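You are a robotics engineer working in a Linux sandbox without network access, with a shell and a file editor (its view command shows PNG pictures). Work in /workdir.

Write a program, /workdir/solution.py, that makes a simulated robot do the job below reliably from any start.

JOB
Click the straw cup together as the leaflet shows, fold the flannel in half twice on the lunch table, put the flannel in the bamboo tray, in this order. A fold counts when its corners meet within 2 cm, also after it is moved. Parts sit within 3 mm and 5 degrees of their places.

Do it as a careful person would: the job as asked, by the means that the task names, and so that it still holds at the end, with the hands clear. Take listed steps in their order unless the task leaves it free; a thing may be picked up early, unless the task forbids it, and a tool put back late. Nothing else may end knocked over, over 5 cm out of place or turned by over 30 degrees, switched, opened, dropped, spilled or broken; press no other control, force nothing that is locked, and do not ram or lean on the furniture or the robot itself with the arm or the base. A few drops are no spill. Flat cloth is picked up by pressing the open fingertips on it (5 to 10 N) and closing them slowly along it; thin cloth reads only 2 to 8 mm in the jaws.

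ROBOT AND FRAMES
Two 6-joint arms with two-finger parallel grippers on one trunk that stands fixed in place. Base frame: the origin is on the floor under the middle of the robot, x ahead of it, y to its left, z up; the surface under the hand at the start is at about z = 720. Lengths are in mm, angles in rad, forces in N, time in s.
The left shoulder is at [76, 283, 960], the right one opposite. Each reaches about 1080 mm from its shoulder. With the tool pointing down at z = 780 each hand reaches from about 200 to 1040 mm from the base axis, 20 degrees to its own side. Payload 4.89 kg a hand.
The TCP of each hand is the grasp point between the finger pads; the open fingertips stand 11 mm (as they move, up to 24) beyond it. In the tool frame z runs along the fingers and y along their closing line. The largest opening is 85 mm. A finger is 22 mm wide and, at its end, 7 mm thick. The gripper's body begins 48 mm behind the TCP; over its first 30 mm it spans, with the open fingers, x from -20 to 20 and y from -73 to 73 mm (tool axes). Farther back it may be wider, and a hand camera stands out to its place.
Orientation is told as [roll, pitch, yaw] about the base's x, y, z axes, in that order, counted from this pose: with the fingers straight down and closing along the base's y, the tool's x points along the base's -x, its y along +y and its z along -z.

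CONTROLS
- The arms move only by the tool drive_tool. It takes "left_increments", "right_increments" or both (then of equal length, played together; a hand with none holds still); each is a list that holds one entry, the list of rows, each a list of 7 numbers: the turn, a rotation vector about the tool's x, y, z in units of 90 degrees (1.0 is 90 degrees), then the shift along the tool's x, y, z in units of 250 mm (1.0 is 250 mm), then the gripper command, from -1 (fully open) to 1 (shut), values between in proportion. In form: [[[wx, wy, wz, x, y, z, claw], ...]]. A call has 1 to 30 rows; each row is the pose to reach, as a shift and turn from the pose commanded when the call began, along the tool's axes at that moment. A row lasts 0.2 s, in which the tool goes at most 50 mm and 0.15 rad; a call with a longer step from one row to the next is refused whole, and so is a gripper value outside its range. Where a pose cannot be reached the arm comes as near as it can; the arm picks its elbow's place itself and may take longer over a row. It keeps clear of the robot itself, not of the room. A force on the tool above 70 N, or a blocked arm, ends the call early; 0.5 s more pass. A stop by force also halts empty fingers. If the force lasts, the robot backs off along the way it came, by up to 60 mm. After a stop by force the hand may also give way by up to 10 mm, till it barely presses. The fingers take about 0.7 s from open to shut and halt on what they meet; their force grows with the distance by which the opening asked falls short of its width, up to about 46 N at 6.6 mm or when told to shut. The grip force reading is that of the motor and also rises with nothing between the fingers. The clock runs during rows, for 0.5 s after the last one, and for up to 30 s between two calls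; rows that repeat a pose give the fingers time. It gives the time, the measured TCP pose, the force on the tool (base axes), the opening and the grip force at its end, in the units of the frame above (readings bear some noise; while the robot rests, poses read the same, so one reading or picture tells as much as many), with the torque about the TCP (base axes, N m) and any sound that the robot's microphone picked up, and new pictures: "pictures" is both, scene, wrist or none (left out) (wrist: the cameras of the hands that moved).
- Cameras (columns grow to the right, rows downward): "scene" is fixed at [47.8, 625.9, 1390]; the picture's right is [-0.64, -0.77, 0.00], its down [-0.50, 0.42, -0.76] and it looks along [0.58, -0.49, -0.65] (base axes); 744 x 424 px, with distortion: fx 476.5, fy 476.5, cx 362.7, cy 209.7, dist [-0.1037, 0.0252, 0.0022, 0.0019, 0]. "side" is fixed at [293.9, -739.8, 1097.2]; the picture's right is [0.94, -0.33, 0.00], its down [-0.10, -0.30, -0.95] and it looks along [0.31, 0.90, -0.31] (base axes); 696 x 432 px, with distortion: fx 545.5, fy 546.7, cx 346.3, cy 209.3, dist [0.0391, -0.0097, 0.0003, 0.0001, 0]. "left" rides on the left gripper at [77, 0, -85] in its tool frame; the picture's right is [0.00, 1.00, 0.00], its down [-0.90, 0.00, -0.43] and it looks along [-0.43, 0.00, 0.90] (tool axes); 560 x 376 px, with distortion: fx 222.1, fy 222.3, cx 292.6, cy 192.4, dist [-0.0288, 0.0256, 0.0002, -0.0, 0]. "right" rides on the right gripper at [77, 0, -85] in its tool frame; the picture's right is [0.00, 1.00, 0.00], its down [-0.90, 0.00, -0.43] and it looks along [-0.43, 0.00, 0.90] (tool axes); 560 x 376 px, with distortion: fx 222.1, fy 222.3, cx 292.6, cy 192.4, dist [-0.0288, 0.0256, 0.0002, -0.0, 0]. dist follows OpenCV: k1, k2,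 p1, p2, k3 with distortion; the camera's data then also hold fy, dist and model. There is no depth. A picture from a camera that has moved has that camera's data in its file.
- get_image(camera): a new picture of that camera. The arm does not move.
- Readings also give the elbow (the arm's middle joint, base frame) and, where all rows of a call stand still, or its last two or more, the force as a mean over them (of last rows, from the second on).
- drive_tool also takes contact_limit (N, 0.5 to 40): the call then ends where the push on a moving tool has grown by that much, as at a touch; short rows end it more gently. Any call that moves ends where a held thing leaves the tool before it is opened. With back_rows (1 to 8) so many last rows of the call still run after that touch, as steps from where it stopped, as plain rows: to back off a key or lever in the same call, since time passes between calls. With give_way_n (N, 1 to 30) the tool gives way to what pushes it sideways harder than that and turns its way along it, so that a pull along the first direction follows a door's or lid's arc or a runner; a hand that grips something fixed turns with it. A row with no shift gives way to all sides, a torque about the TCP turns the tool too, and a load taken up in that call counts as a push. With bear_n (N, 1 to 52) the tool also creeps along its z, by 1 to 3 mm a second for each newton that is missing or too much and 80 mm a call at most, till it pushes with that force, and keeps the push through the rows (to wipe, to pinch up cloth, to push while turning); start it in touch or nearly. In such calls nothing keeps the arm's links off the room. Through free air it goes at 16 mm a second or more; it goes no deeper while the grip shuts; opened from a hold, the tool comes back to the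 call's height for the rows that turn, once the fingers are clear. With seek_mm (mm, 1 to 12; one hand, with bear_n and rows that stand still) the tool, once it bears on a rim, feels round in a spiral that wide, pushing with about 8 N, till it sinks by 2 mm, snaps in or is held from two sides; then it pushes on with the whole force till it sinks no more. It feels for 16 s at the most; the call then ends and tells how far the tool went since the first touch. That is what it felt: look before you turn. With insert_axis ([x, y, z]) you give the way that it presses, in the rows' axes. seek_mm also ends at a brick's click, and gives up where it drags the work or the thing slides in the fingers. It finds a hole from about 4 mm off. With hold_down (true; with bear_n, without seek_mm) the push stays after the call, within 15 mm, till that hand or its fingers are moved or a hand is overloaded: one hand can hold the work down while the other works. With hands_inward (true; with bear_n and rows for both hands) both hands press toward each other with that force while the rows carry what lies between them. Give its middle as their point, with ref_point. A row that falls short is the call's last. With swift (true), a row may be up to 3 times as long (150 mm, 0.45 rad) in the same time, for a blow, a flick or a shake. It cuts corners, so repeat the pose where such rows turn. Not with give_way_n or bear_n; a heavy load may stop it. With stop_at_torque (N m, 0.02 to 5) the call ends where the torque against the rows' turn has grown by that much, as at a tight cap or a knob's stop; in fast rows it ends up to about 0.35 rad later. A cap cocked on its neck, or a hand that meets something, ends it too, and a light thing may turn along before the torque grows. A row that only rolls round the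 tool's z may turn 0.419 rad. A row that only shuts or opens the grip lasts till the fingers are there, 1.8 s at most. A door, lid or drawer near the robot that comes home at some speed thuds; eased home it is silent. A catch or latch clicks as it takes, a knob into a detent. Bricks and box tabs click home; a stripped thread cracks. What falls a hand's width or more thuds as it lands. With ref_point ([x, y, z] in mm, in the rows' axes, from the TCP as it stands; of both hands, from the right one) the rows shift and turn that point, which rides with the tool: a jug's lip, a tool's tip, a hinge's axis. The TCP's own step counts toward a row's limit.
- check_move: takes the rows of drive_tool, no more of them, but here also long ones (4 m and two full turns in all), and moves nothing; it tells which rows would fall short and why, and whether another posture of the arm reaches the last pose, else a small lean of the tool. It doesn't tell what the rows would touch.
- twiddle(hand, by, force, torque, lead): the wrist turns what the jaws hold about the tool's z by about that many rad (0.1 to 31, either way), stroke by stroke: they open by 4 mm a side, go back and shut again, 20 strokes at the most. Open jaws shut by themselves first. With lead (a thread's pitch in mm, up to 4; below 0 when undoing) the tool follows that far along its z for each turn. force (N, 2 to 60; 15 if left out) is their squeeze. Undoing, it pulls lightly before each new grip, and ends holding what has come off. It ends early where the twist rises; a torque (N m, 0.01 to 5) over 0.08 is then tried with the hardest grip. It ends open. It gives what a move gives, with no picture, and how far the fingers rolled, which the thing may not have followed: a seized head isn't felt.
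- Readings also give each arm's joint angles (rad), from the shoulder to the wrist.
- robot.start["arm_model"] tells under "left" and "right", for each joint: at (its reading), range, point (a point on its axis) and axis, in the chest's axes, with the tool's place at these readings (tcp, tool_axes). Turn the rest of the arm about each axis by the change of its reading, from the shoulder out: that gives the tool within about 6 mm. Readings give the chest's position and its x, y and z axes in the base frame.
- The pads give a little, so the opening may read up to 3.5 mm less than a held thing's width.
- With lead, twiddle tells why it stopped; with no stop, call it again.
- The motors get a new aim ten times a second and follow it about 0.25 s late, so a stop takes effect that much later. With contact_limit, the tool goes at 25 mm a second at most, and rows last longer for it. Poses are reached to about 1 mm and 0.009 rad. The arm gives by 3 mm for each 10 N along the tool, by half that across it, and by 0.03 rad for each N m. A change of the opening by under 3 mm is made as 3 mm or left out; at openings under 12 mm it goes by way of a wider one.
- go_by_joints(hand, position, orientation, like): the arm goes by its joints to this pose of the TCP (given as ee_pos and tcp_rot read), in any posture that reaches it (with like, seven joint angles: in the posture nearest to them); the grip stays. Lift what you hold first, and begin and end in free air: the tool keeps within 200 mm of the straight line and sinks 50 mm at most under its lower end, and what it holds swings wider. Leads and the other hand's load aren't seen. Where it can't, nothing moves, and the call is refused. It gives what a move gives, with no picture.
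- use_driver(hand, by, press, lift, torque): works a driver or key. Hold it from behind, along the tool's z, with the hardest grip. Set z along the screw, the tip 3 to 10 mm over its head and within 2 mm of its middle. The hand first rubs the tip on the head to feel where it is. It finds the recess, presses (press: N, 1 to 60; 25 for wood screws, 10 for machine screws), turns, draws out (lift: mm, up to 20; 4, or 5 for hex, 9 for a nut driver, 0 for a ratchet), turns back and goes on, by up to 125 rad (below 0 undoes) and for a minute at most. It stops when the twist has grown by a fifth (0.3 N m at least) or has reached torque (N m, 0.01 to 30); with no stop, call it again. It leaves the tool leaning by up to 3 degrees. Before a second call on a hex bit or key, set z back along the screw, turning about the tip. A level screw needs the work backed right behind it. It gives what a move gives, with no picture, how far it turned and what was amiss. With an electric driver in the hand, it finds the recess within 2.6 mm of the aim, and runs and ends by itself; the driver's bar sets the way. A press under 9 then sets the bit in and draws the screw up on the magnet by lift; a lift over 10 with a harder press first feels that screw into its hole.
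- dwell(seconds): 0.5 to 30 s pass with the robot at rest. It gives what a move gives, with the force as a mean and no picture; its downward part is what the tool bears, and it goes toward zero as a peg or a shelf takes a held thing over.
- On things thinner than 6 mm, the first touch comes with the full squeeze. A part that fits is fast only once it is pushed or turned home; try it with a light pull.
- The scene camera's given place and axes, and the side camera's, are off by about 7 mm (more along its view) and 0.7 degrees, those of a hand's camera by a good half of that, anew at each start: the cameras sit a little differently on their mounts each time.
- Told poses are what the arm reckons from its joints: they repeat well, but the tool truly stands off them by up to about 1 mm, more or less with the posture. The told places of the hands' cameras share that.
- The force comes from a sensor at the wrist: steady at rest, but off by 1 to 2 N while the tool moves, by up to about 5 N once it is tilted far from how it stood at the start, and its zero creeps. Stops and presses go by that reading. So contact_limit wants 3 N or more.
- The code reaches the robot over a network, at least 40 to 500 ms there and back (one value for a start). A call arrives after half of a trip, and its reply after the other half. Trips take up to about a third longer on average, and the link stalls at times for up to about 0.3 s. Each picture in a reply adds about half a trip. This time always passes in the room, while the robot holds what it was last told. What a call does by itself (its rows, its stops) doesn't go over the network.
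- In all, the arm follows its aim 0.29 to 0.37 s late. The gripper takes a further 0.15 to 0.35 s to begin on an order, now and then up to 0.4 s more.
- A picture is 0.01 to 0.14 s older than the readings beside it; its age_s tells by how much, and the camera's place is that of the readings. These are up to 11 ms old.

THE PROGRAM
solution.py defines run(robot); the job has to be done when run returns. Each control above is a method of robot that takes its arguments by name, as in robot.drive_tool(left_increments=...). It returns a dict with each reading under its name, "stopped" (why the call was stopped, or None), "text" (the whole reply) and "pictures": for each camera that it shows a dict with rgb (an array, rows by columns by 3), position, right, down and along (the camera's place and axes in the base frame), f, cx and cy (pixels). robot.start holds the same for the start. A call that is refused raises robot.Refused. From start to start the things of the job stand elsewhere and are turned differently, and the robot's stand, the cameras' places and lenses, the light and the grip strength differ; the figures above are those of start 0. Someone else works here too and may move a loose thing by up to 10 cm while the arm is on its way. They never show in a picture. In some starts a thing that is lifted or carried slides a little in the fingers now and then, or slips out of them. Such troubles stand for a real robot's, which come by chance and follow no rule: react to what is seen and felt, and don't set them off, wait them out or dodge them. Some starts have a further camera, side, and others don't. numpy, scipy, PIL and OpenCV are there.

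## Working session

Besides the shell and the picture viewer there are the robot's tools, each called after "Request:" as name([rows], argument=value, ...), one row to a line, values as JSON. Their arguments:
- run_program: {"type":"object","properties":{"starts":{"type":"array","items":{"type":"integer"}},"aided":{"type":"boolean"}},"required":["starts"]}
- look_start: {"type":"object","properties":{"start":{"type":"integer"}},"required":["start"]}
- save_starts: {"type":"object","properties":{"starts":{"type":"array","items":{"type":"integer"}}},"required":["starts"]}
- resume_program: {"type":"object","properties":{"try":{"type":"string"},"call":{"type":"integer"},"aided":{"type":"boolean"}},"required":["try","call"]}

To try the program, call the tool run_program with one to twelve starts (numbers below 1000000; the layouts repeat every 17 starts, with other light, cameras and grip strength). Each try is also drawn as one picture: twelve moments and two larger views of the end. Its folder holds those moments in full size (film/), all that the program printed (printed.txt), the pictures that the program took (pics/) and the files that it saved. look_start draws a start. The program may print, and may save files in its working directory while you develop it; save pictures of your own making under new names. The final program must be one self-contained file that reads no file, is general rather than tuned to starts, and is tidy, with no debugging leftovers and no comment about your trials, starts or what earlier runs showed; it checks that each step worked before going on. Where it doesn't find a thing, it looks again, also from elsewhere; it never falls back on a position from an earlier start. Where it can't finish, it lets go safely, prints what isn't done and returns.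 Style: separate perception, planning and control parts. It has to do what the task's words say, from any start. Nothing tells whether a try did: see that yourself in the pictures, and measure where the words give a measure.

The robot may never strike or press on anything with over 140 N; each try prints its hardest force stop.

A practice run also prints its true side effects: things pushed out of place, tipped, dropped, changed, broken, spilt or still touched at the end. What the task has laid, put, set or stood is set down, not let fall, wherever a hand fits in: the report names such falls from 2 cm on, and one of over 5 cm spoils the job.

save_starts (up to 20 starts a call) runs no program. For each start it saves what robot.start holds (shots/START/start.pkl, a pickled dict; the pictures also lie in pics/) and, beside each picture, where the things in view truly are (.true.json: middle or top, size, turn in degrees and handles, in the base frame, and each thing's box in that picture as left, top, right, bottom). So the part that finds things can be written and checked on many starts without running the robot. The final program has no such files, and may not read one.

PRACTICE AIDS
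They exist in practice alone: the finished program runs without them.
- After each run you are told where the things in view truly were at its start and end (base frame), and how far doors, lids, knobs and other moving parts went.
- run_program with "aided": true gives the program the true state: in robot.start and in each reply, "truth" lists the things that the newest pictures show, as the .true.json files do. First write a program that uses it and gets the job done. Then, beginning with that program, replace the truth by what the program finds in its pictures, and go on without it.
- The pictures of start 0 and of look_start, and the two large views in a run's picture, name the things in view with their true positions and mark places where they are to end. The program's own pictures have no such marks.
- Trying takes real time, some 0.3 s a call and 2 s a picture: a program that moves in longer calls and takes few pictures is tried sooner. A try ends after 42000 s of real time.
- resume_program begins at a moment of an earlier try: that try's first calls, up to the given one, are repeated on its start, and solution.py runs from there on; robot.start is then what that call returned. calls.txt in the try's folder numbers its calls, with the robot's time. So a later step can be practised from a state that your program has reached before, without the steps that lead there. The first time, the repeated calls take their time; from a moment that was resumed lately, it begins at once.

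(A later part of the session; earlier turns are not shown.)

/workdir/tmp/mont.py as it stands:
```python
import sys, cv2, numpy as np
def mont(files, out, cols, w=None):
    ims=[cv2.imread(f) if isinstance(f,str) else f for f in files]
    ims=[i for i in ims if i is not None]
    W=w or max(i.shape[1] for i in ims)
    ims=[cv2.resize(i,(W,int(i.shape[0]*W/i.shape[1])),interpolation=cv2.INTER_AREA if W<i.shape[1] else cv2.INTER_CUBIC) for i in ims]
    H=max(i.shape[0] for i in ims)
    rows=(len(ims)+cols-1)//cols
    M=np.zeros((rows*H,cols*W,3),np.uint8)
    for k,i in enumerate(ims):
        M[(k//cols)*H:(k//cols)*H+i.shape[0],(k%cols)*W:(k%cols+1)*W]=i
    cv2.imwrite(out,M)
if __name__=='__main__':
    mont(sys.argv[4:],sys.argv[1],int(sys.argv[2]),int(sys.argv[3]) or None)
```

Request:
run_program(starts=[0,9,1,13], aided=true)

```text
start 0: the program ran to its end; ended at 44 s after 14 calls; force stops 0; side effects: none; picture: runs/004_start0/film.png
truly, at the start (base frame, mm): two-handled cup holder middle [649.0, -45.0, 756.0], turned -11.0 degrees; white cup liner middle [646.0, -169.0, 773.0], turned -93.0 degrees; purple name band middle [639.0, -264.0, 735.0], turned -93.0 degrees; blue straw middle [644.0, -342.0, 790.0], turned -93.0 degrees; yellow cup lid middle [556.0, -168.0, 742.0], turned -93.0 degrees; pink mouthpiece middle [548.0, -252.0, 743.0], turned -93.0 degrees; green straw cover middle [549.0, -322.0, 762.0], turned -93.0 degrees; flannel middle [595.0, 195.0, 738.0], its own corners [[499.0, 207.0, 723.0], [582.0, 133.0, 723.0], [771.0, 226.0, 723.0], [561.0, 301.0, 725.0]], 38% lying open; lunch table top [750.0, 100.0, 720.0], turned 180.0 degrees; cloth tray top [519.0, 421.0, 725.0], turned -70.0 degrees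; bamboo tray middle [519.0, 421.0, 729.0], turned -70.0 degrees; cup parts board middle [598.0, -245.0, 742.0], turned -93.0 degrees; straw cup leaflet middle [914.0, 163.0, 853.0], turned -75.0 degrees
truly, at the end (base frame, mm): two-handled cup holder middle [649.0, -45.0, 756.0], turned -11.0 degrees; white cup liner middle [646.0, -169.0, 773.0], turned -93.0 degrees; purple name band middle [639.0, -264.0, 735.0], turned -93.0 degrees; blue straw middle [644.0, -342.0, 790.0], turned -93.0 degrees; yellow cup lid middle [556.0, -168.0, 742.0], turned -93.0 degrees; pink mouthpiece middle [548.0, -252.0, 743.0], turned -93.0 degrees; green straw cover middle [549.0, -322.0, 762.0], turned -93.0 degrees; flannel middle [590.0, 141.0, 736.0], its own corners [[620.0, 212.0, 723.0], [733.0, 107.0, 724.0], [674.0, 84.0, 726.0], [414.0, 124.0, 754.0]], 33% lying open; lunch table top [750.0, 100.0, 720.0], turned 180.0 degrees; cloth tray top [519.0, 422.0, 725.0], turned -70.0 degrees; straw cup leaflet middle [914.0, 163.0, 853.0], turned -75.0 degrees; bamboo tray middle [519.0, 422.0, 729.0], turned -70.0 degrees; cup parts board middle [598.0, -245.0, 742.0], turned -93.0 degrees
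T0 1798667767.1756082
 l [655.0, 195.0, 940.0] > [654.7, 194.9, 940.2] [0.004, 0.264, 0.0] F [-0.3, -0.7, -0.8] g 85.2 0.1  1.9 8 
 l [559.0, 287.0, 940.0] > [558.9, 286.7, 940.3] [-0.002, 0.004, 0.0] F [-0.5, -0.3, 0.1] g 44.7 0.0  4.6 9 
 l [559.0, 287.0, 766.7] > [559.1, 286.8, 767.5] [-0.002, 0.005, 0.0] F [-0.7, 0.1, 0.7] g 44.7 0.0  6.6 8 
touch l [559.0, 287.0, 737.7] > [559.1, 286.7, 745.8] [-0.005, 0.003, 0.0] F [-1.1, -0.4, 3.0] g 44.7 0.7 row 6 (left hand): the force on the tool changed by as much 9.2 14 
pinch l [559.1, 286.7, 745.8] > [559.0, 286.4, 747.5] [0.002, -0.002, -0.002] F [-1.2, 0.5, 6.6] g 5.1 10.8  17.7 96 
 l [559.2, 286.3, 800.0] > [558.5, 287.3, 799.3] [0.004, 0.0, -0.002] F [-0.9, -0.4, -0.4] g 5.1 11.0  19.7 22 
   TRUE flannel [594.0, 200.0, 743.0] [[501.0, 209.0, 723.0], [582.0, 133.0, 723.0], [771.0, 226.0, 723.0], [564.0, 289.0, 787.0]] 0.38 787.0
 r [560.0, -120.0, 950.0] > [560.6, -119.7, 950.5] [-0.001, -0.962, 1.394] F [0.0, 0.6, 0.6] g 85.2 0.0  23.5 39 
 l [560.0, 170.0, 1200.0] > [560.5, 171.5, 1199.5] [0.004, 0.0, -0.002] F [-0.4, 0.3, -0.8] g 5.1 11.7  27.5 49 
   TRUE flannel [578.0, 166.0, 986.0] [[559.0, 204.0, 918.0], [602.0, 144.0, 795.0], [620.0, 119.0, 940.0], [566.0, 173.0, 1188.0]] 0.16 1188.0
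 r [560.0, -120.0, 1080.0] > [560.5, -119.7, 1080.0] [0.0, -0.96, 1.393] F [-0.4, 0.1, 0.8] g 85.2 0.0  31.2 19 
 l [430.0, 150.0, 755.0] > [430.9, 148.1, 755.7] [0.004, -0.002, -0.002] F [0.4, -0.4, 1.5] g 5.1 11.1  37.6 64 
   TRUE flannel [589.0, 143.0, 737.0] [[620.0, 211.0, 723.0], [733.0, 107.0, 724.0], [673.0, 83.0, 727.0], [437.0, 150.0, 744.0]] 0.32 770.0
 l [430.9, 148.1, 755.7] > [430.3, 147.5, 755.8] [0.002, 0.0, -0.002] F [0.2, -0.2, 1.2] g 40.5 0.1  40.0 24 
 l [620.0, 150.0, 950.0] > [619.8, 151.2, 949.2] [-0.005, 0.262, -0.002] F [-0.3, -1.1, 0.0] g 85.2 0.1  43.3 22 
   TRUE flannel [590.0, 141.0, 736.0] [[620.0, 212.0, 723.0], [733.0, 107.0, 724.0], [674.0, 84.0, 726.0], [414.0, 124.0, 754.0]] 0.33 768.0
T1 1798668160.9855661

start 9: the program ran to its end; ended at 51 s after 16 calls; force stops 0; side effects: none; picture: runs/004_start9/film.png
truly, at the start (base frame, mm): two-handled cup holder middle [707.0, -201.0, 756.0], turned -3.0 degrees; white cup liner middle [687.0, -318.0, 773.0], turned -92.0 degrees; purple name band middle [681.0, -414.0, 735.0], turned -92.0 degrees; blue straw middle [686.0, -491.0, 790.0], turned -92.0 degrees; yellow cup lid middle [597.0, -318.0, 742.0], turned -92.0 degrees; pink mouthpiece middle [589.0, -402.0, 743.0], turned -92.0 degrees; green straw cover middle [592.0, -472.0, 762.0], turned -92.0 degrees; flannel middle [645.0, 45.0, 738.0], its own corners [[549.0, 57.0, 723.0], [632.0, -17.0, 723.0], [821.0, 77.0, 723.0], [611.0, 152.0, 725.0]], 38% lying open; lunch table top [800.0, -50.0, 720.0], turned -180.0 degrees; cloth tray top [546.0, 285.0, 725.0], turned -93.0 degrees; cup parts board middle [640.0, -394.0, 742.0], turned -92.0 degrees; bamboo tray middle [546.0, 285.0,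 729.0], turned -93.0 degrees; straw cup leaflet middle [978.0, 37.0, 853.0], turned -90.0 degrees
truly, at the end (base frame, mm): two-handled cup holder middle [707.0, -201.0, 756.0], turned -3.0 degrees; white cup liner middle [687.0, -318.0, 773.0], turned -92.0 degrees; purple name band middle [681.0, -414.0, 735.0], turned -92.0 degrees; blue straw middle [686.0, -491.0, 790.0], turned -92.0 degrees; yellow cup lid middle [597.0, -318.0, 742.0], turned -92.0 degrees; pink mouthpiece middle [589.0, -402.0, 743.0], turned -92.0 degrees; green straw cover middle [592.0, -472.0, 762.0], turned -92.0 degrees; flannel middle [654.0, 160.0, 734.0], its own corners [[701.0, 61.0, 729.0], [734.0, 128.0, 723.0], [719.0, 283.0, 723.0], [462.0, 182.0, 738.0]], 54% lying open; lunch table top [800.0, -50.0, 720.0], turned -180.0 degrees; cloth tray top [545.0, 290.0, 725.0], turned -94.0 degrees; bamboo tray middle [545.0, 290.0, 729.0], turned -94.0 degrees; cup parts board middle [640.0, -394.0, 742.0], turned -92.0 degrees; straw cup leaflet middle [978.0, 37.0, 853.0], turned -90.0 degrees
5.0 mm and 0.017 rad)
 r [790.2, 71.8, 767.7] > [790.0, 70.5, 767.9] [0.0, -0.003, 1.562] F [-0.4, 0.0, 0.4] g 36.3 0.1  17.8 29 
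touch r [790.2, 71.8, 738.7] > [790.6, 70.4, 747.3] [0.002, -0.003, 1.562] F [-0.3, -0.4, 2.1] g 36.8 0.1 row 6 (right hand): the force on the tool changed by as muc 20.0 32 
pinch r [790.6, 70.4, 747.3] > [790.7, 70.8, 747.7] [-0.009, -0.007, 1.563] F [0.4, -0.9, 7.1] g 0.0 2.8  28.1 134 
 l [609.6, 123.5, 850.0] > [610.4, 122.9, 852.2] [-0.002, -0.002, 0.0] F [-0.1, -0.2, -0.6] g 3.9 38.1  30.2 32 
 r [790.6, 70.9, 850.0] > [791.1, 70.9, 849.6] [-0.005, -0.005, 1.564] F [-0.4, 0.3, -0.3] g 0.0 0.0  30.2 32 
   TRUE flannel [647.0, 55.0, 751.0] [[553.0, 62.0, 723.0], [632.0, -17.0, 723.0], [821.0, 79.0, 723.0], [615.0, 131.0, 815.0]] 0.39 838.0
 l [700.0, 125.0, 1100.0] > [700.0, 124.7, 1099.0] [0.004, 0.0, 1.045] F [-0.7, -0.2, -0.8] g 3.9 39.1  33.7 42 
 r [700.0, -105.0, 1100.0] > [701.4, -103.3, 1100.7] [0.0, 0.007, 1.044] F [-0.5, -0.2, 0.0] g 0.0 0.0  33.7 42 
   TRUE flannel [713.0, 140.0, 897.0] [[743.0, 22.0, 855.0], [717.0, 119.0, 723.0], [693.0, 176.0, 838.0], [695.0, 132.0, 1061.0]] 0.15 1086.0
 l [700.0, 165.0, 1100.0] > [700.4, 164.9, 1100.0] [0.002, 0.0, 1.044] F [-0.4, -0.2, -0.6] g 3.9 38.5  37.9 43 
 r [700.0, -145.0, 1100.0] > [700.3, -145.1, 1099.7] [0.004, 0.009, 1.045] F [0.3, 0.1, 0.1] g 0.0 0.0  37.9 43 
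   TRUE flannel [711.0, 172.0, 898.0] [[725.0, 76.0, 849.0], [723.0, 130.0, 723.0], [683.0, 221.0, 841.0], [695.0, 172.0, 1062.0]] 0.18 1087.0
 l [490.0, 162.0, 752.0] > [490.0, 161.2, 755.1] [-0.004, -0.007, 1.045] F [1.6, -3.5, 6.0] g 4.4 38.8  44.4 84 
 r [490.0, -142.0, 752.0] > [489.0, -142.2, 752.6] [0.002, 0.009, 1.045] F [-0.4, -0.5, 0.2] g 0.0 0.0  44.4 84 
   TRUE flannel [653.0, 160.0, 734.0] [[700.0, 62.0, 733.0], [734.0, 128.0, 723.0], [715.0, 281.0, 723.0], [483.0, 173.0, 723.0]] 0.52 753.0
 l [490.0, 162.0, 752.0] > [489.2, 160.4, 756.6] [-0.003, -0.005, 1.045] F [-0.2, -0.1, -0.3] g 30.4 0.0  47.6 38 
 r [490.0, -142.0, 752.0] > [489.3, -142.3, 752.6] [0.004, 0.009, 1.045] F [0.1, -0.1, 0.7] g 29.9 0.0  47.6 38 
 l [620.0, 162.0, 950.0] > [621.7, 164.2, 944.5] [0.0, 0.265, 0.0] F [-0.4, -0.8, -0.3] g 85.1 0.0  50.5 19 
 r [620.0, -192.0, 950.0] > [619.6, -192.3, 949.6] [0.0, 0.264, -0.002] F [-1.3, 0.7, 0.4] g 85.1 0.1  50.5 19 
   TRUE flannel [654.0, 160.0, 734.0] [[701.0, 61.0, 729.0], [734.0, 128.0, 723.0], [719.0, 283.0, 723.0], [462.0, 182.0, 738.0]] 0.54 753.0
T1 1798668353.710074

start 1: the program ran to its end; ended at 157 s after 80 calls; force stops 0; side effects: none; picture: runs/004_start1/film.png
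truly, at the start (base frame, mm): two-handled cup holder middle [673.0, -20.0, 756.0], turned 111.0 degrees; white cup liner middle [690.0, -167.0, 773.0], turned -90.0 degrees; purple name band middle [687.0, -263.0, 735.0], turned -90.0 degrees; blue straw middle [695.0, -340.0, 790.0], turned -90.0 degrees; yellow cup lid middle [600.0, -170.0, 742.0], turned -90.0 degrees; pink mouthpiece middle [595.0, -255.0, 743.0], turned -90.0 degrees; green straw cover middle [600.0, -325.0, 762.0], turned -90.0 degrees; flannel middle [645.0, 195.0, 738.0], its own corners [[549.0, 207.0, 723.0], [632.0, 133.0, 723.0], [821.0, 226.0, 723.0], [611.0, 301.0, 725.0]], 38% lying open; lunch table top [800.0, 100.0, 720.0], turned 180.0 degrees; cloth tray top [665.0, 436.0, 725.0], turned -86.0 degrees; bamboo tray middle [665.0, 436.0, 729.0], turned -86.0 degrees; cup parts board middle [645.0, -245.0, 742.0], turned -90.0 degrees
truly, at the end (base frame, mm): two-handled cup holder middle [576.0, -14.0, 756.0], turned 75.0 degrees; white cup liner middle [522.0, 3.0, 749.0], turned 43.0 degrees; purple name band middle [532.0, -75.0, 742.0], turned -50.0 degrees; blue straw middle [597.0, -66.0, 726.0], turned 117.0 degrees; yellow cup lid middle [806.0, -50.0, 734.0], turned -23.0 degrees; pink mouthpiece middle [742.0, -91.0, 727.0], turned -66.0 degrees; green straw cover middle [515.0, -94.0, 734.0], turned 148.0 degrees; flannel middle [645.0, 195.0, 738.0], its own corners [[549.0, 207.0, 723.0], [632.0, 133.0, 723.0], [821.0, 226.0, 723.0], [611.0, 301.0, 725.0]], 38% lying open; lunch table top [800.0, 100.0, 720.0], turned 180.0 degrees; cloth tray top [665.0, 436.0, 725.0], turned -86.0 degrees; bamboo tray middle [665.0, 436.0, 729.0], turned -86.0 degrees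; cup parts board middle [645.0, -245.0, 742.0], turned -90.0 degrees; straw cup leaflet middle [968.0, 19.0, 853.0], turned -102.0 degrees
571] F [0.4, -0.1, -0.3] g 28.7 42.0  123.7 10 
 r [677.0, 9.0, 945.3] > [677.9, 9.2, 945.8] [0.0, 0.006, -1.206] F [0.2, -0.1, 0.2] g 28.7 41.7  127.6 16 
   TRUE cover [678.0, 9.0, 916.0] -69.0 1 [882.0, 951.0]
   TRUE holder [677.0, 9.0, 756.0] 110.0 0 [720.0, 792.0]
enter r [676.1, 8.8, 936.3] > [677.2, 9.2, 936.8] [0.0, 0.006, -1.206] F [0.5, -0.3, 0.3] g 28.7 42.0  130.4 11 
touch r [676.1, 8.8, 878.3] > [677.1, 8.9, 892.7] [-0.002, 0.006, -1.206] F [0.1, -0.8, 0.3] g 28.7 41.9 row 11 (right hand): the force on the tool changed by as mu 133.4 14 
bear r [677.1, 8.9, 892.7] > [677.2, 8.6, 882.0] [0.004, 0.007, -1.204] F [-1.2, -2.6, 14.2] g 28.7 41.3  135.7 14 
   TRUE cover [677.0, 10.0, 853.0] -69.0 10 [817.0, 889.0]
   TRUE holder [677.0, 13.0, 756.0] 110.0 6 [712.0, 800.0]
bear45 r [677.4, 9.0, 877.7] > [677.0, 8.6, 852.7] [0.0, 0.009, -1.205] F [0.1, -2.2, 7.6] g 26.9 42.0  138.0 15 
pull r [677.0, 8.9, 855.7] > [676.8, 8.9, 854.4] [-0.004, 0.003, -1.206] F [0.2, -0.6, 0.3] g 26.9 41.8  139.2 7 
open r [677.0, 8.9, 855.7] > [676.9, 8.9, 854.6] [-0.004, 0.003, -1.206] F [0.2, -0.3, -0.1] g 50.0 0.0  140.9 9 
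 r [677.0, 8.9, 900.0] > [676.1, 8.9, 898.5] [-0.004, 0.003, -1.206] F [0.4, -0.4, -0.5] g 50.0 0.1  142.0 7 
   TRUE cover [513.0, -88.0, 734.0] 151.0 90 [719.0, 750.0]
   TRUE holder [678.0, 7.0, 756.0] 112.0 0 [720.0, 792.0]
 r [676.1, 8.9, 898.5] > [676.3, 8.9, 898.7] [-0.004, 0.003, -1.206] F [0.4, 0.0, -0.7] g 85.0 0.0  143.9 8 
 r [676.1, 8.9, 822.2] > [677.9, 9.0, 824.1] [0.002, 0.005, -1.208] F [3.1, -0.6, 3.5] g 85.0 1.4  145.2 6 
 r [676.1, 8.9, 822.2] > [676.8, 8.9, 827.5] [-0.002, 0.004, -1.199] F [-1.1, -3.7, 13.3] g 38.5 20.0  147.7 15 
 r [676.1, 8.9, 828.2] > [680.7, 7.8, 839.5] [0.009, 0.002, -1.206] F [7.1, -6.8, 20.1] g 0.0 32.0  149.5 9 
 r [526.1, 8.9, 828.2] > [532.2, 8.6, 827.9] [-0.002, 0.004, -1.204] F [0.5, -0.2, -0.5] g 0.0 33.4 row 6 (right hand): the held thing left the tool; the comma 151.5 10 
 r [532.2, 8.6, 819.9] > [532.0, 9.0, 819.7] [-0.003, 0.004, -1.204] F [0.6, -0.3, -0.3] g 0.0 33.1  153.1 5 
 r [532.2, 8.6, 819.9] > [532.0, 9.0, 819.7] [-0.003, 0.004, -1.204] F [0.9, -0.2, 0.0] g 85.0 0.1  155.2 5 
 r [532.2, 8.6, 940.0] > [532.0, 9.0, 939.5] [-0.003, 0.004, -1.204] F [0.3, -0.3, -0.3] g 85.0 0.0  156.8 6 
   TRUE holder [576.0, -14.0, 756.0] 75.0 100 [697.0, 814.0]
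   TRUE liner [522.0, 3.0, 749.0] 43.0 90 [712.0, 786.0]
   TRUE cover [515.0, -94.0, 734.0] 148.0 89 [714.0, 753.0]
T1 1798668538.519802

start 13: the program ran to its end; ended at 159 s after 72 calls; force stops 0; side effects: none; picture: runs/004_start13/film.png
truly, at the start (base frame, mm): two-handled cup holder middle [603.0, -72.0, 756.0], turned 84.0 degrees; white cup liner middle [640.0, -217.0, 773.0], turned -90.0 degrees; purple name band middle [637.0, -313.0, 735.0], turned -90.0 degrees; blue straw middle [645.0, -390.0, 790.0], turned -90.0 degrees; yellow cup lid middle [550.0, -220.0, 742.0], turned -90.0 degrees; pink mouthpiece middle [545.0, -305.0, 743.0], turned -90.0 degrees; green straw cover middle [550.0, -375.0, 762.0], turned -90.0 degrees; flannel middle [595.0, 145.0, 738.0], its own corners [[499.0, 157.0, 723.0], [582.0, 83.0, 723.0], [771.0, 176.0, 723.0], [561.0, 251.0, 725.0]], 38% lying open; lunch table top [750.0, 50.0, 720.0], turned 180.0 degrees; cloth tray top [535.0, 386.0, 725.0], turned -96.0 degrees; bamboo tray middle [535.0, 386.0, 729.0], turned -96.0 degrees; cup parts board middle [595.0, -295.0, 742.0], turned -90.0 degrees; straw cup leaflet middle [922.0, -15.0, 853.0], turned -89.0 degrees
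truly, at the end (base frame, mm): two-handled cup holder middle [603.0, -69.0, 756.0], turned 76.0 degrees; white cup liner middle [604.0, -68.0, 773.0], turned -12.0 degrees; purple name band middle [603.0, -69.0, 773.0], turned 53.0 degrees; blue straw middle [604.0, -69.0, 799.0], turned -8.0 degrees; yellow cup lid middle [604.0, -68.0, 823.0], turned -8.0 degrees; pink mouthpiece middle [604.0, -69.0, 866.0], turned 83.0 degrees; green straw cover middle [604.0, -68.0, 855.0], turned 84.0 degrees; flannel middle [595.0, 145.0, 738.0], its own corners [[499.0, 157.0, 723.0], [582.0, 83.0, 723.0], [771.0, 176.0, 723.0], [561.0, 251.0, 725.0]], 38% lying open; lunch table top [750.0, 50.0, 720.0], turned 180.0 degrees; cloth tray top [535.0, 386.0, 725.0], turned -96.0 degrees; cup parts board middle [595.0, -295.0, 742.0], turned -90.0 degrees; bamboo tray middle [535.0, 386.0, 729.0], turned -96.0 degrees; straw cup leaflet middle [922.0, -15.0, 853.0], turned -89.0 degrees
UE holder [602.0, -69.0, 756.0] 76.0 0 [720.0, 791.0]
bear45 r [603.7, -67.9, 870.4] > [604.3, -67.3, 873.8] [-0.007, -0.007, 1.468] F [-5.0, -2.5, 44.9] g 14.7 36.1  124.8 16 
pull r [605.1, -66.9, 876.8] > [603.6, -67.7, 874.0] [-0.005, -0.005, 1.468] F [0.9, 0.7, 10.3] g 14.7 35.8  125.8 8 
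open r [605.1, -66.9, 876.8] > [603.5, -67.8, 874.2] [-0.006, -0.005, 1.47] F [0.8, 0.8, 0.7] g 34.8 0.0  127.9 10 
 r [603.5, -67.8, 904.2] > [602.6, -67.4, 900.0] [0.0, 0.0, 1.468] F [0.7, 0.4, -0.1] g 34.8 0.1  129.0 4 
   TRUE mouth [604.0, -68.0, 866.0] 84.0 0 [851.0, 881.0]
   TRUE holder [602.0, -69.0, 756.0] 76.0 0 [720.0, 792.0]
===== cover 63.347161489737694
 r [550.0, -375.0, 860.0] > [549.9, -375.5, 859.0] [0.004, 0.005, -1.567] F [0.9, 0.0, 0.2] g 50.1 0.0  134.3 14 
 r [550.0, -375.0, 791.3] > [549.6, -375.2, 791.0] [0.004, 0.003, -1.566] F [1.0, 0.2, -0.3] g 50.1 0.1  135.8 6 
grip r [550.0, -375.0, 791.3] > [549.6, -375.2, 791.1] [0.004, 0.003, -1.566] F [0.6, -0.2, 0.3] g 28.8 35.8  138.2 10 
 r [550.0, -375.0, 952.3] > [550.2, -375.2, 951.7] [0.004, 0.003, -1.566] F [1.1, 0.0, -0.9] g 28.8 35.6  139.8 9 
 r [603.2, -68.0, 945.3] > [603.7, -68.8, 945.2] [-0.005, 0.0, 1.462] F [0.9, 0.7, 0.0] g 28.8 36.0  145.3 24 
   TRUE cover [604.0, -69.0, 916.0] 84.0 1 [882.0, 950.0]
   TRUE holder [602.0, -69.0, 756.0] 76.0 0 [720.0, 792.0]
enter r [602.7, -67.2, 936.3] > [602.9, -67.5, 935.9] [-0.003, 0.0, 1.462] F [1.3, 0.0, 0.0] g 28.8 36.0  147.1 7 
touch r [602.7, -67.2, 878.3] > [602.9, -67.8, 885.5] [-0.003, 0.0, 1.462] F [1.3, 0.5, 1.3] g 28.8 35.9 row 12 (right hand): the force on the tool changed by as mu 150.3 13 
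bear r [602.9, -67.8, 885.5] > [603.5, -67.5, 883.8] [-0.005, -0.002, 1.462] F [-2.0, -0.7, 25.1] g 28.8 35.7  152.6 14 heard: snap
   TRUE cover [604.0, -68.0, 855.0] 84.0 0 [821.0, 889.0]
   TRUE holder [603.0, -69.0, 756.0] 76.0 0 [720.0, 791.0]
bear45 r [603.8, -67.4, 876.3] > [604.1, -66.8, 868.1] [-0.007, -0.006, 1.463] F [-1.8, -0.7, 32.7] g 28.8 35.8  154.7 14 
pull r [604.4, -66.7, 871.1] > [603.6, -67.1, 868.3] [-0.009, -0.006, 1.463] F [2.4, 1.3, 5.3] g 28.8 36.3  155.8 6 
open r [604.4, -66.7, 871.1] > [603.6, -67.1, 868.4] [-0.009, -0.007, 1.462] F [1.4, 0.4, 0.8] g 49.5 0.0  157.7 7 
 r [603.6, -67.1, 900.0] > [603.2, -67.1, 897.5] [0.0, 0.002, 1.461] F [1.0, 0.8, -0.4] g 49.5 0.0  158.8 3 
   TRUE cover [604.0, -68.0, 855.0] 84.0 0 [821.0, 889.0]
   TRUE holder [603.0, -69.0, 756.0] 76.0 0 [720.0, 792.0]
T1 1798668558.4089766
```

```bash
cd /workdir; ls runs; grep -h '^T[01]' runs/00[4-9]*/printed.txt
```

```text
002_start0
003_start0
004_start0
004_start1
004_start13
004_start9
T0 1798667767.1756082
T1 1798668160.9855661
T0 1798667767.2553256
T1 1798668538.519802
T0 1798667766.0690587
T1 1798668558.4089766
T0 1798667763.0879905
T1 1798668353.710074
```

```bash
cd /workdir; for s in 13 1; do echo "#### $s"; grep -E '^(=====|enter|touch|bear|grip)|held|TRUE' runs/004_start$s/printed.txt | sed -E 's/ r \[[^]]*\] >//; s/\] \[-?0\.[0-9]+, -?0\.[0-9]+, -?[0-9.]+\] F/] F/; s/row [0-9]+ \(right hand\): the force on the tool[a-z ]*/TOUCH/' | cut -c1-150 | awk '/TRUE holder/{if($0==p)next;p=$0}1' | head -$([ $s = 1 ] && echo 50 || echo 64); done
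```

```text
#### 13
===== liner 84.66369709254012
grip [640.3, -216.7, 812.7] F [0.7, 0.2, -0.9] g 60.0 35.6  5.7 12 
   TRUE liner [604.0, -73.0, 814.0] -5.0 4 [767.0, 861.0]
   TRUE holder [600.0, -71.0, 756.0] 75.0 0 [720.0, 792.0]
enter [604.2, -71.3, 849.0] F [0.8, 0.2, 0.5] g 60.0 35.7 TOUCH12.2 10 
touch [604.3, -71.3, 848.0] F [0.6, -0.1, -0.7] g 60.3 35.3 TOUCH13.4 6 
bear [603.4, -70.4, 825.9] F [-0.7, 1.2, 7.9] g 60.0 35.7  15.7 14 
   TRUE liner [604.0, -73.0, 800.0] -9.0 2 [754.0, 846.0]
   TRUE holder [600.0, -71.0, 751.0] 76.0 1 [714.0, 787.0]
bear45 [604.0, -70.2, 811.6] F [-7.1, -0.5, 31.2] g 60.0 35.8  17.8 11 
   TRUE liner [600.0, -70.0, 773.0] -12.0 0 [728.0, 818.0]
   TRUE holder [600.0, -70.0, 756.0] 75.0 0 [720.0, 792.0]
===== band 18.38613050983759
grip [637.7, -313.9, 746.1] F [1.0, 0.7, 0.2] g 66.9 36.2  31.6 11 
   TRUE band [601.0, -70.0, 825.0] 54.0 0 [818.0, 832.0]
   TRUE holder [600.0, -70.0, 756.0] 75.0 0 [720.0, 791.0]
enter [601.2, -69.2, 825.6] F [1.1, 0.5, -0.1] g 66.9 36.1  39.5 10 
touch [601.2, -69.7, 784.1] F [0.6, 0.0, -0.1] g 66.9 35.8 TOUCH42.6 19 
bear [602.1, -68.6, 778.9] F [-5.7, -2.4, 23.9] g 66.9 35.3  44.9 16 
   TRUE band [602.0, -70.0, 768.0] 54.0 0 [761.0, 776.0]
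   TRUE holder [600.0, -70.0, 749.0] 75.0 0 [713.0, 785.0]
bear45 [602.7, -68.2, 777.9] F [-8.4, -3.6, 46.7] g 66.9 35.4  47.0 14 
   TRUE band [603.0, -70.0, 773.0] 54.0 0 [766.0, 780.0]
   TRUE holder [601.0, -70.0, 756.0] 75.0 0 [720.0, 792.0]
===== lid 38.223636743200274
grip [550.4, -220.2, 766.4] F [0.6, -0.3, 0.0] g 21.9 35.8  59.3 10 
   TRUE lid [602.0, -70.0, 832.0] -6.0 0 [818.0, 846.0]
enter [602.5, -68.6, 848.4] F [0.1, 0.5, 2.9] g 21.9 35.6  65.9 10 
touch [602.5, -68.6, 847.8] F [0.3, 0.0, 2.3] g 21.9 35.6 TOUCH67.1 8 
bear [603.5, -68.9, 845.7] F [-3.4, 0.1, 24.0] g 21.9 35.7  69.4 15 
   TRUE lid [603.0, -70.0, 821.0] -6.0 0 [807.0, 835.0]
   TRUE holder [601.0, -70.0, 754.0] 75.0 0 [719.0, 790.0]
bear45 [603.4, -68.4, 844.5] F [-8.1, -2.9, 45.7] g 21.9 35.4  71.5 15 heard: snap
   TRUE lid [603.0, -69.0, 823.0] -6.0 0 [809.0, 837.0]
   TRUE holder [602.0, -70.0, 756.0] 76.0 0 [720.0, 792.0]
===== blue 121.96090444387569
grip [645.4, -390.5, 850.7] F [1.2, 0.2, -0.7] g 15.9 36.3  81.6 7 
   TRUE blue [603.0, -70.0, 897.0] -6.0 0 [835.0, 959.0]
enter [603.3, -68.6, 948.9] F [0.7, -0.1, 0.5] g 15.9 35.9  88.2 8 
touch [603.6, -68.3, 861.3] F [0.4, -0.3, 1.9] g 15.9 36.2 TOUCH92.8 26 
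bear [603.9, -68.3, 860.9] F [-2.9, -0.7, 24.7] g 15.9 35.9  95.1 18 
   TRUE blue [604.0, -69.0, 800.0] -6.0 0 [738.0, 862.0]
   TRUE holder [602.0, -70.0, 756.0] 76.0 0 [720.0, 791.0]
bear45 [604.0, -68.2, 860.4] F [-4.4, -2.9, 44.4] g 15.9 35.6  97.3 18 
   TRUE blue [604.0, -69.0, 799.0] -6.0 0 [737.0, 861.0]
   TRUE holder [602.0, -69.0, 756.0] 76.0 0 [720.0, 792.0]
===== mouth 25.9772172996156
grip [544.4, -304.9, 753.5] F [0.7, 0.4, 0.2] g 14.7 35.7  110.1 7 
   TRUE mouth [603.0, -68.0, 880.0] 84.0 1 [865.0, 895.0]
enter [602.8, -68.2, 884.0] F [1.2, -0.3, -0.2] g 14.7 35.7 TOUCH119.2 12 
touch [603.0, -67.9, 883.4] F [0.8, -0.2, -0.7] g 14.7 35.4 TOUCH120.4 8 
bear [603.6, -67.9, 876.2] F [-0.5, 0.3, 19.2] g 14.7 36.0  122.7 16 heard: snap
   TRUE mouth [604.0, -68.0, 866.0] 84.0 0 [851.0, 881.0]
   TRUE holder [602.0, -69.0, 756.0] 76.0 0 [720.0, 791.0]
bear45 [604.3, -67.3, 873.8] F [-5.0, -2.5, 44.9] g 14.7 36.1  124.8 16 
   TRUE mouth [604.0, -68.0, 866.0] 84.0 0 [851.0, 881.0]
   TRUE holder [602.0, -69.0, 756.0] 76.0 0 [720.0, 792.0]
===== cover 63.347161489737694
grip [549.6, -375.2, 791.1] F [0.6, -0.2, 0.3] g 28.8 35.8  138.2 10 
   TRUE cover [604.0, -69.0, 916.0] 84.0 1 [882.0, 950.0]
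enter [602.9, -67.5, 935.9] F [1.3, 0.0, 0.0] g 28.8 36.0  147.1 7 
touch [602.9, -67.8, 885.5] F [1.3, 0.5, 1.3] g 28.8 35.9 TOUCH150.3 13 
bear [603.5, -67.5, 883.8] F [-2.0, -0.7, 25.1] g 28.8 35.7  152.6 14 heard: snap
   TRUE cover [604.0, -68.0, 855.0] 84.0 0 [821.0, 889.0]
#### 1
===== liner 84.66369709254012
grip [690.1, -166.9, 813.0] F [-0.2, 0.1, 0.2] g 59.8 41.7  6.0 12 
   TRUE liner [673.0, -20.0, 815.0] -159.0 4 [768.0, 862.0]
   TRUE holder [674.0, -16.0, 756.0] 114.0 0 [720.0, 792.0]
enter [672.8, -20.1, 846.9] F [0.3, 0.0, 1.5] g 59.8 41.4  12.3 9 
touch [672.6, -19.7, 838.4] F [0.5, 0.1, 0.8] g 60.5 41.4 TOUCH13.9 8 
bear [673.0, -18.9, 821.3] F [-0.2, 2.8, 11.5] g 60.5 41.9  16.3 14 
   TRUE liner [673.0, -20.0, 798.0] -158.0 5 [750.0, 846.0]
   TRUE holder [674.0, -17.0, 751.0] 114.0 1 [713.0, 788.0]
bear45 [675.3, -11.8, 813.1] F [0.2, 19.0, 36.5] g 61.9 40.8  18.5 12 
   TRUE liner [673.0, -16.0, 798.0] -167.0 20 [744.0, 853.0]
   TRUE holder [678.0, -26.0, 756.0] 108.0 0 [720.0, 792.0]
===== band 18.38613050983759
grip [686.6, -263.4, 746.4] F [0.3, -0.4, 0.2] g 66.8 42.0  30.2 11 
   TRUE band [679.0, -26.0, 830.0] -99.0 3 [820.0, 839.0]
   TRUE holder [676.0, -9.0, 769.0] 110.0 24 [705.0, 833.0]
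enter [678.9, -25.4, 841.0] F [0.2, -1.8, 2.1] g 66.8 41.7 TOUCH35.7 9 
touch [679.1, -26.2, 840.7] F [0.3, -1.4, 0.7] g 66.8 41.5 TOUCH37.0 8 
bear [680.3, -26.9, 824.8] F [0.7, -4.0, 9.7] g 66.8 41.7  39.4 16 
   TRUE band [681.0, -28.0, 815.0] -101.0 19 [794.0, 836.0]
   TRUE holder [677.0, -10.0, 764.0] 111.0 21 [704.0, 825.0]
bear45 [678.4, -26.3, 791.6] F [0.3, -1.2, 1.1] g 66.1 35.3  41.6 15 
   TRUE band [691.0, -35.0, 754.0] -102.0 78 [714.0, 794.0]
   TRUE holder [676.0, 5.0, 756.0] 110.0 0 [720.0, 792.0]
===== lid 38.223636743200274
grip [600.7, -170.1, 766.6] F [0.2, -0.2, 0.3] g 22.0 41.4  52.6 8 
   TRUE lid [676.0, 8.0, 837.0] -160.0 13 [815.0, 858.0]
   TRUE holder [682.0, 20.0, 768.0] 112.0 22 [705.0, 832.0]
enter [676.8, 6.5, 860.1] F [-0.3, -0.7, 1.6] g 22.0 41.9 TOUCH58.7 10 
touch [676.6, 6.3, 859.7] F [-0.4, -0.4, 1.7] g 22.0 41.5 TOUCH60.0 8 
bear [678.2, 7.2, 856.7] F [-0.5, -1.2, 23.3] g 22.0 41.7  62.4 17 
   TRUE lid [678.0, 9.0, 833.0] -160.0 17 [809.0, 857.0]
   TRUE holder [683.0, 23.0, 769.0] 111.0 25 [703.0, 835.0]
bear45 [681.1, 7.0, 855.9] F [1.0, -5.9, 43.5] g 22.0 42.1  64.6 14 
   TRUE lid [798.0, -50.0, 742.0] -46.0 164 [715.0, 768.0]
   TRUE holder [674.0, 7.0, 756.0] 107.0 0 [720.0, 792.0]
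===== blue 121.96090444387569
grip [694.8, -339.9, 850.3] F [0.6, 0.3, 0.7] g 16.1 42.0  75.5 8 
   TRUE blue [673.0, 7.0, 899.0] -159.0 1 [837.0, 962.0]
enter [673.3, 6.8, 948.5] F [0.5, -0.3, 0.3] g 16.1 42.0  82.0 8 
touch [673.0, 7.0, 940.8] F [0.1, -0.6, -0.1] g 16.1 41.9 TOUCH83.6 7 
bear [673.5, 6.7, 911.7] F [0.0, -2.0, 0.9] g 15.7 42.2  86.0 15 
   TRUE blue [677.0, -4.0, 854.0] -170.0 15 [791.0, 916.0]
   TRUE holder [675.0, 7.0, 756.0] 107.0 0 [720.0, 792.0]
bear45 [672.7, 10.8, 887.7] F [-3.1, 5.1, 23.1] g 15.7 41.8  88.2 14 
   TRUE blue [633.0, -39.0, 755.0] -54.0 121 [713.0, 796.0]
===== mouth 25.9772172996156
grip [594.9, -254.4, 753.8] F [-0.1, -0.2, -0.1] g 14.7 41.7  98.8 6 
   TRUE mouth [677.0, 6.0, 879.0] -69.0 1 [864.0, 895.0]
enter [674.9, 7.1, 880.5] F [0.4, 0.0, -0.1] g 14.7 41.7  105.1 9 
```

```bash
cd /workdir; ls runs/004_start0/pics/*.png runs/004_start9/pics/*.png | xargs -n1 basename | tr '\n' ' '; head -12 runs/004_start9/printed.txt | cut -c1-330; python3 tmp/mont.py tmp/a.png 4 480 $(ls runs/004_start0/pics/*.png | grep -v 000_)
```

```text
000_left.png 000_right.png 000_scene.png 000_side.png 001_left.png 003_left.png 006_left.png 008_left.png 011_left.png 011_scene.png 012_right.png 013_side.png 014_right.png 015_left.png 015_scene.png 017_left.png 017_scene.png 000_left.png 000_right.png 000_scene.png 000_side.png 001_left.png 003_left.png 006_left.png 009_right.png 012_right.png 014_left.png 014_right.png 014_scene.png 015_left.png 015_right.png 015_scene.png 016_left.png 016_right.png 016_scene.png 017_side.png 018_left.png 018_right.png 018_scene.png 020_left.png 020_right.png 020_scene.png T0 1798667763.0879905
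 l [705.0, 45.0, 940.0] > [704.8, 45.2, 939.5] [-0.002, 0.264, -0.002] F [-0.5, -1.0, -0.4] g 85.1 0.1  1.6 6 
 l [609.0, 124.0, 940.0] > [609.0, 124.2, 940.6] [0.0, -0.002, 0.0] F [-0.3, -0.1, -0.3] g 36.1 0.0  3.8 7 
 l [609.0, 124.0, 767.7] > [608.6, 123.5, 767.9] [0.002, 0.0, 0.0] F [-0.2, -0.4, 0.0] g 36.1 0.0  5.5 7 
touch l [609.0, 124.0, 738.7] > [609.1, 123.5, 747.0] [0.0, 0.0, 0.0] F [-0.8, -0.1, 2.7] g 36.1 0.1 row 6 (left hand): the force on the tool changed by as much 7.8 14 
pinch l [609.1, 123.5, 747.0] > [609.7, 123.6, 747.6] [-0.005, -0.009, 0.0] F [0.4, 0.7, 6.8] g 3.9 39.0  11.9 47 
 r [793.0, 75.0, 994.4] > [790.2, 71.8, 994.5] [-0.002, -0.005, 1.564] F [-0.3, -0.4, 0.2] g 36.3 0.1  15.7 49 right hand out of reach, approached as far as the arm can: row 13 (row 13: joint 3 at its end (1 is at the shoulder); short by 5.0 mm and 0.017 rad)
 r [790.2, 71.8, 767.7] > [790.0, 70.5, 767.9] [0.0, -0.003, 1.562] F [-0.4, 0.0, 0.4] g 36.3 0.1  17.8 29 
touch r [790.2, 71.8, 738.7] > [790.6, 70.4, 747.3] [0.002, -0.003, 1.562] F [-0.3, -0.4, 2.1] g 36.8 0.1 row 6 (right hand): the force on the tool changed by as muc 20.0 32 
pinch r [790.6, 70.4, 747.3] > [790.7, 70.8, 747.7] [-0.009, -0.007, 1.563] F [0.4, -0.9, 7.1] g 0.0 2.8  28.1 134 
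 l [609.6, 123.5, 850.0] > [610.4, 122.9, 852.2] [-0.002, -0.002, 0.0] F [-0.1, -0.2, -0.6] g 3.9 38.1  30.2 32 
 r [790.6, 70.9, 850.0] > [791.1, 70.9, 849.6] [-0.005, -0.005, 1.564] F [-0.4, 0.3, -0.3] g 0.0 0.0  30.2 32 
```

View /workdir/tmp/a.png

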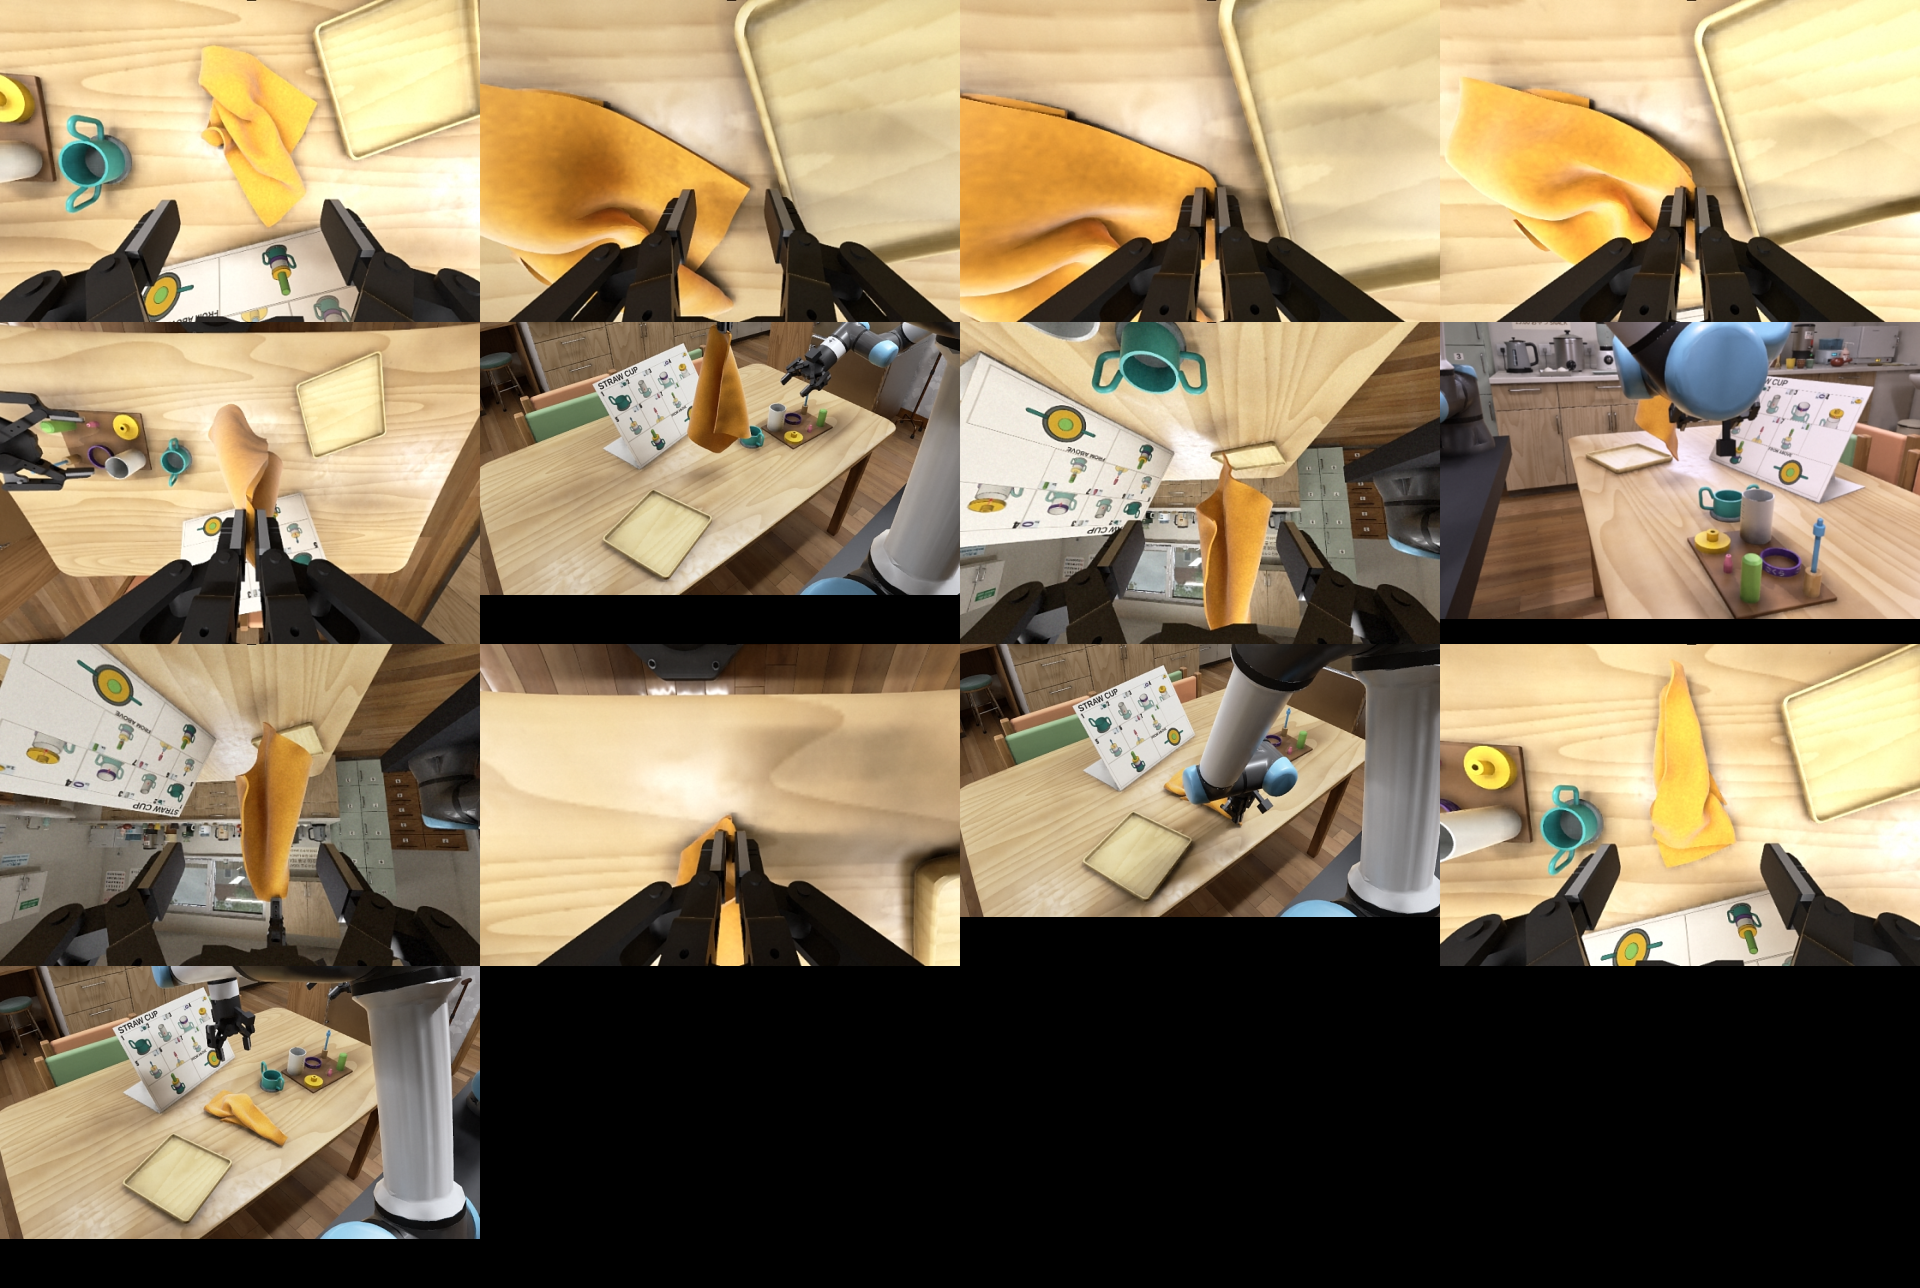

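```bash
cd /workdir; P=runs/004_start9/pics; python3 tmp/mont.py tmp/a.png 4 480 $P/003_left.png $P/006_left.png $P/009_right.png $P/012_right.png $P/014_left.png $P/014_right.png $P/016_scene.png $P/020_left.png
```

```text
(no output)
```

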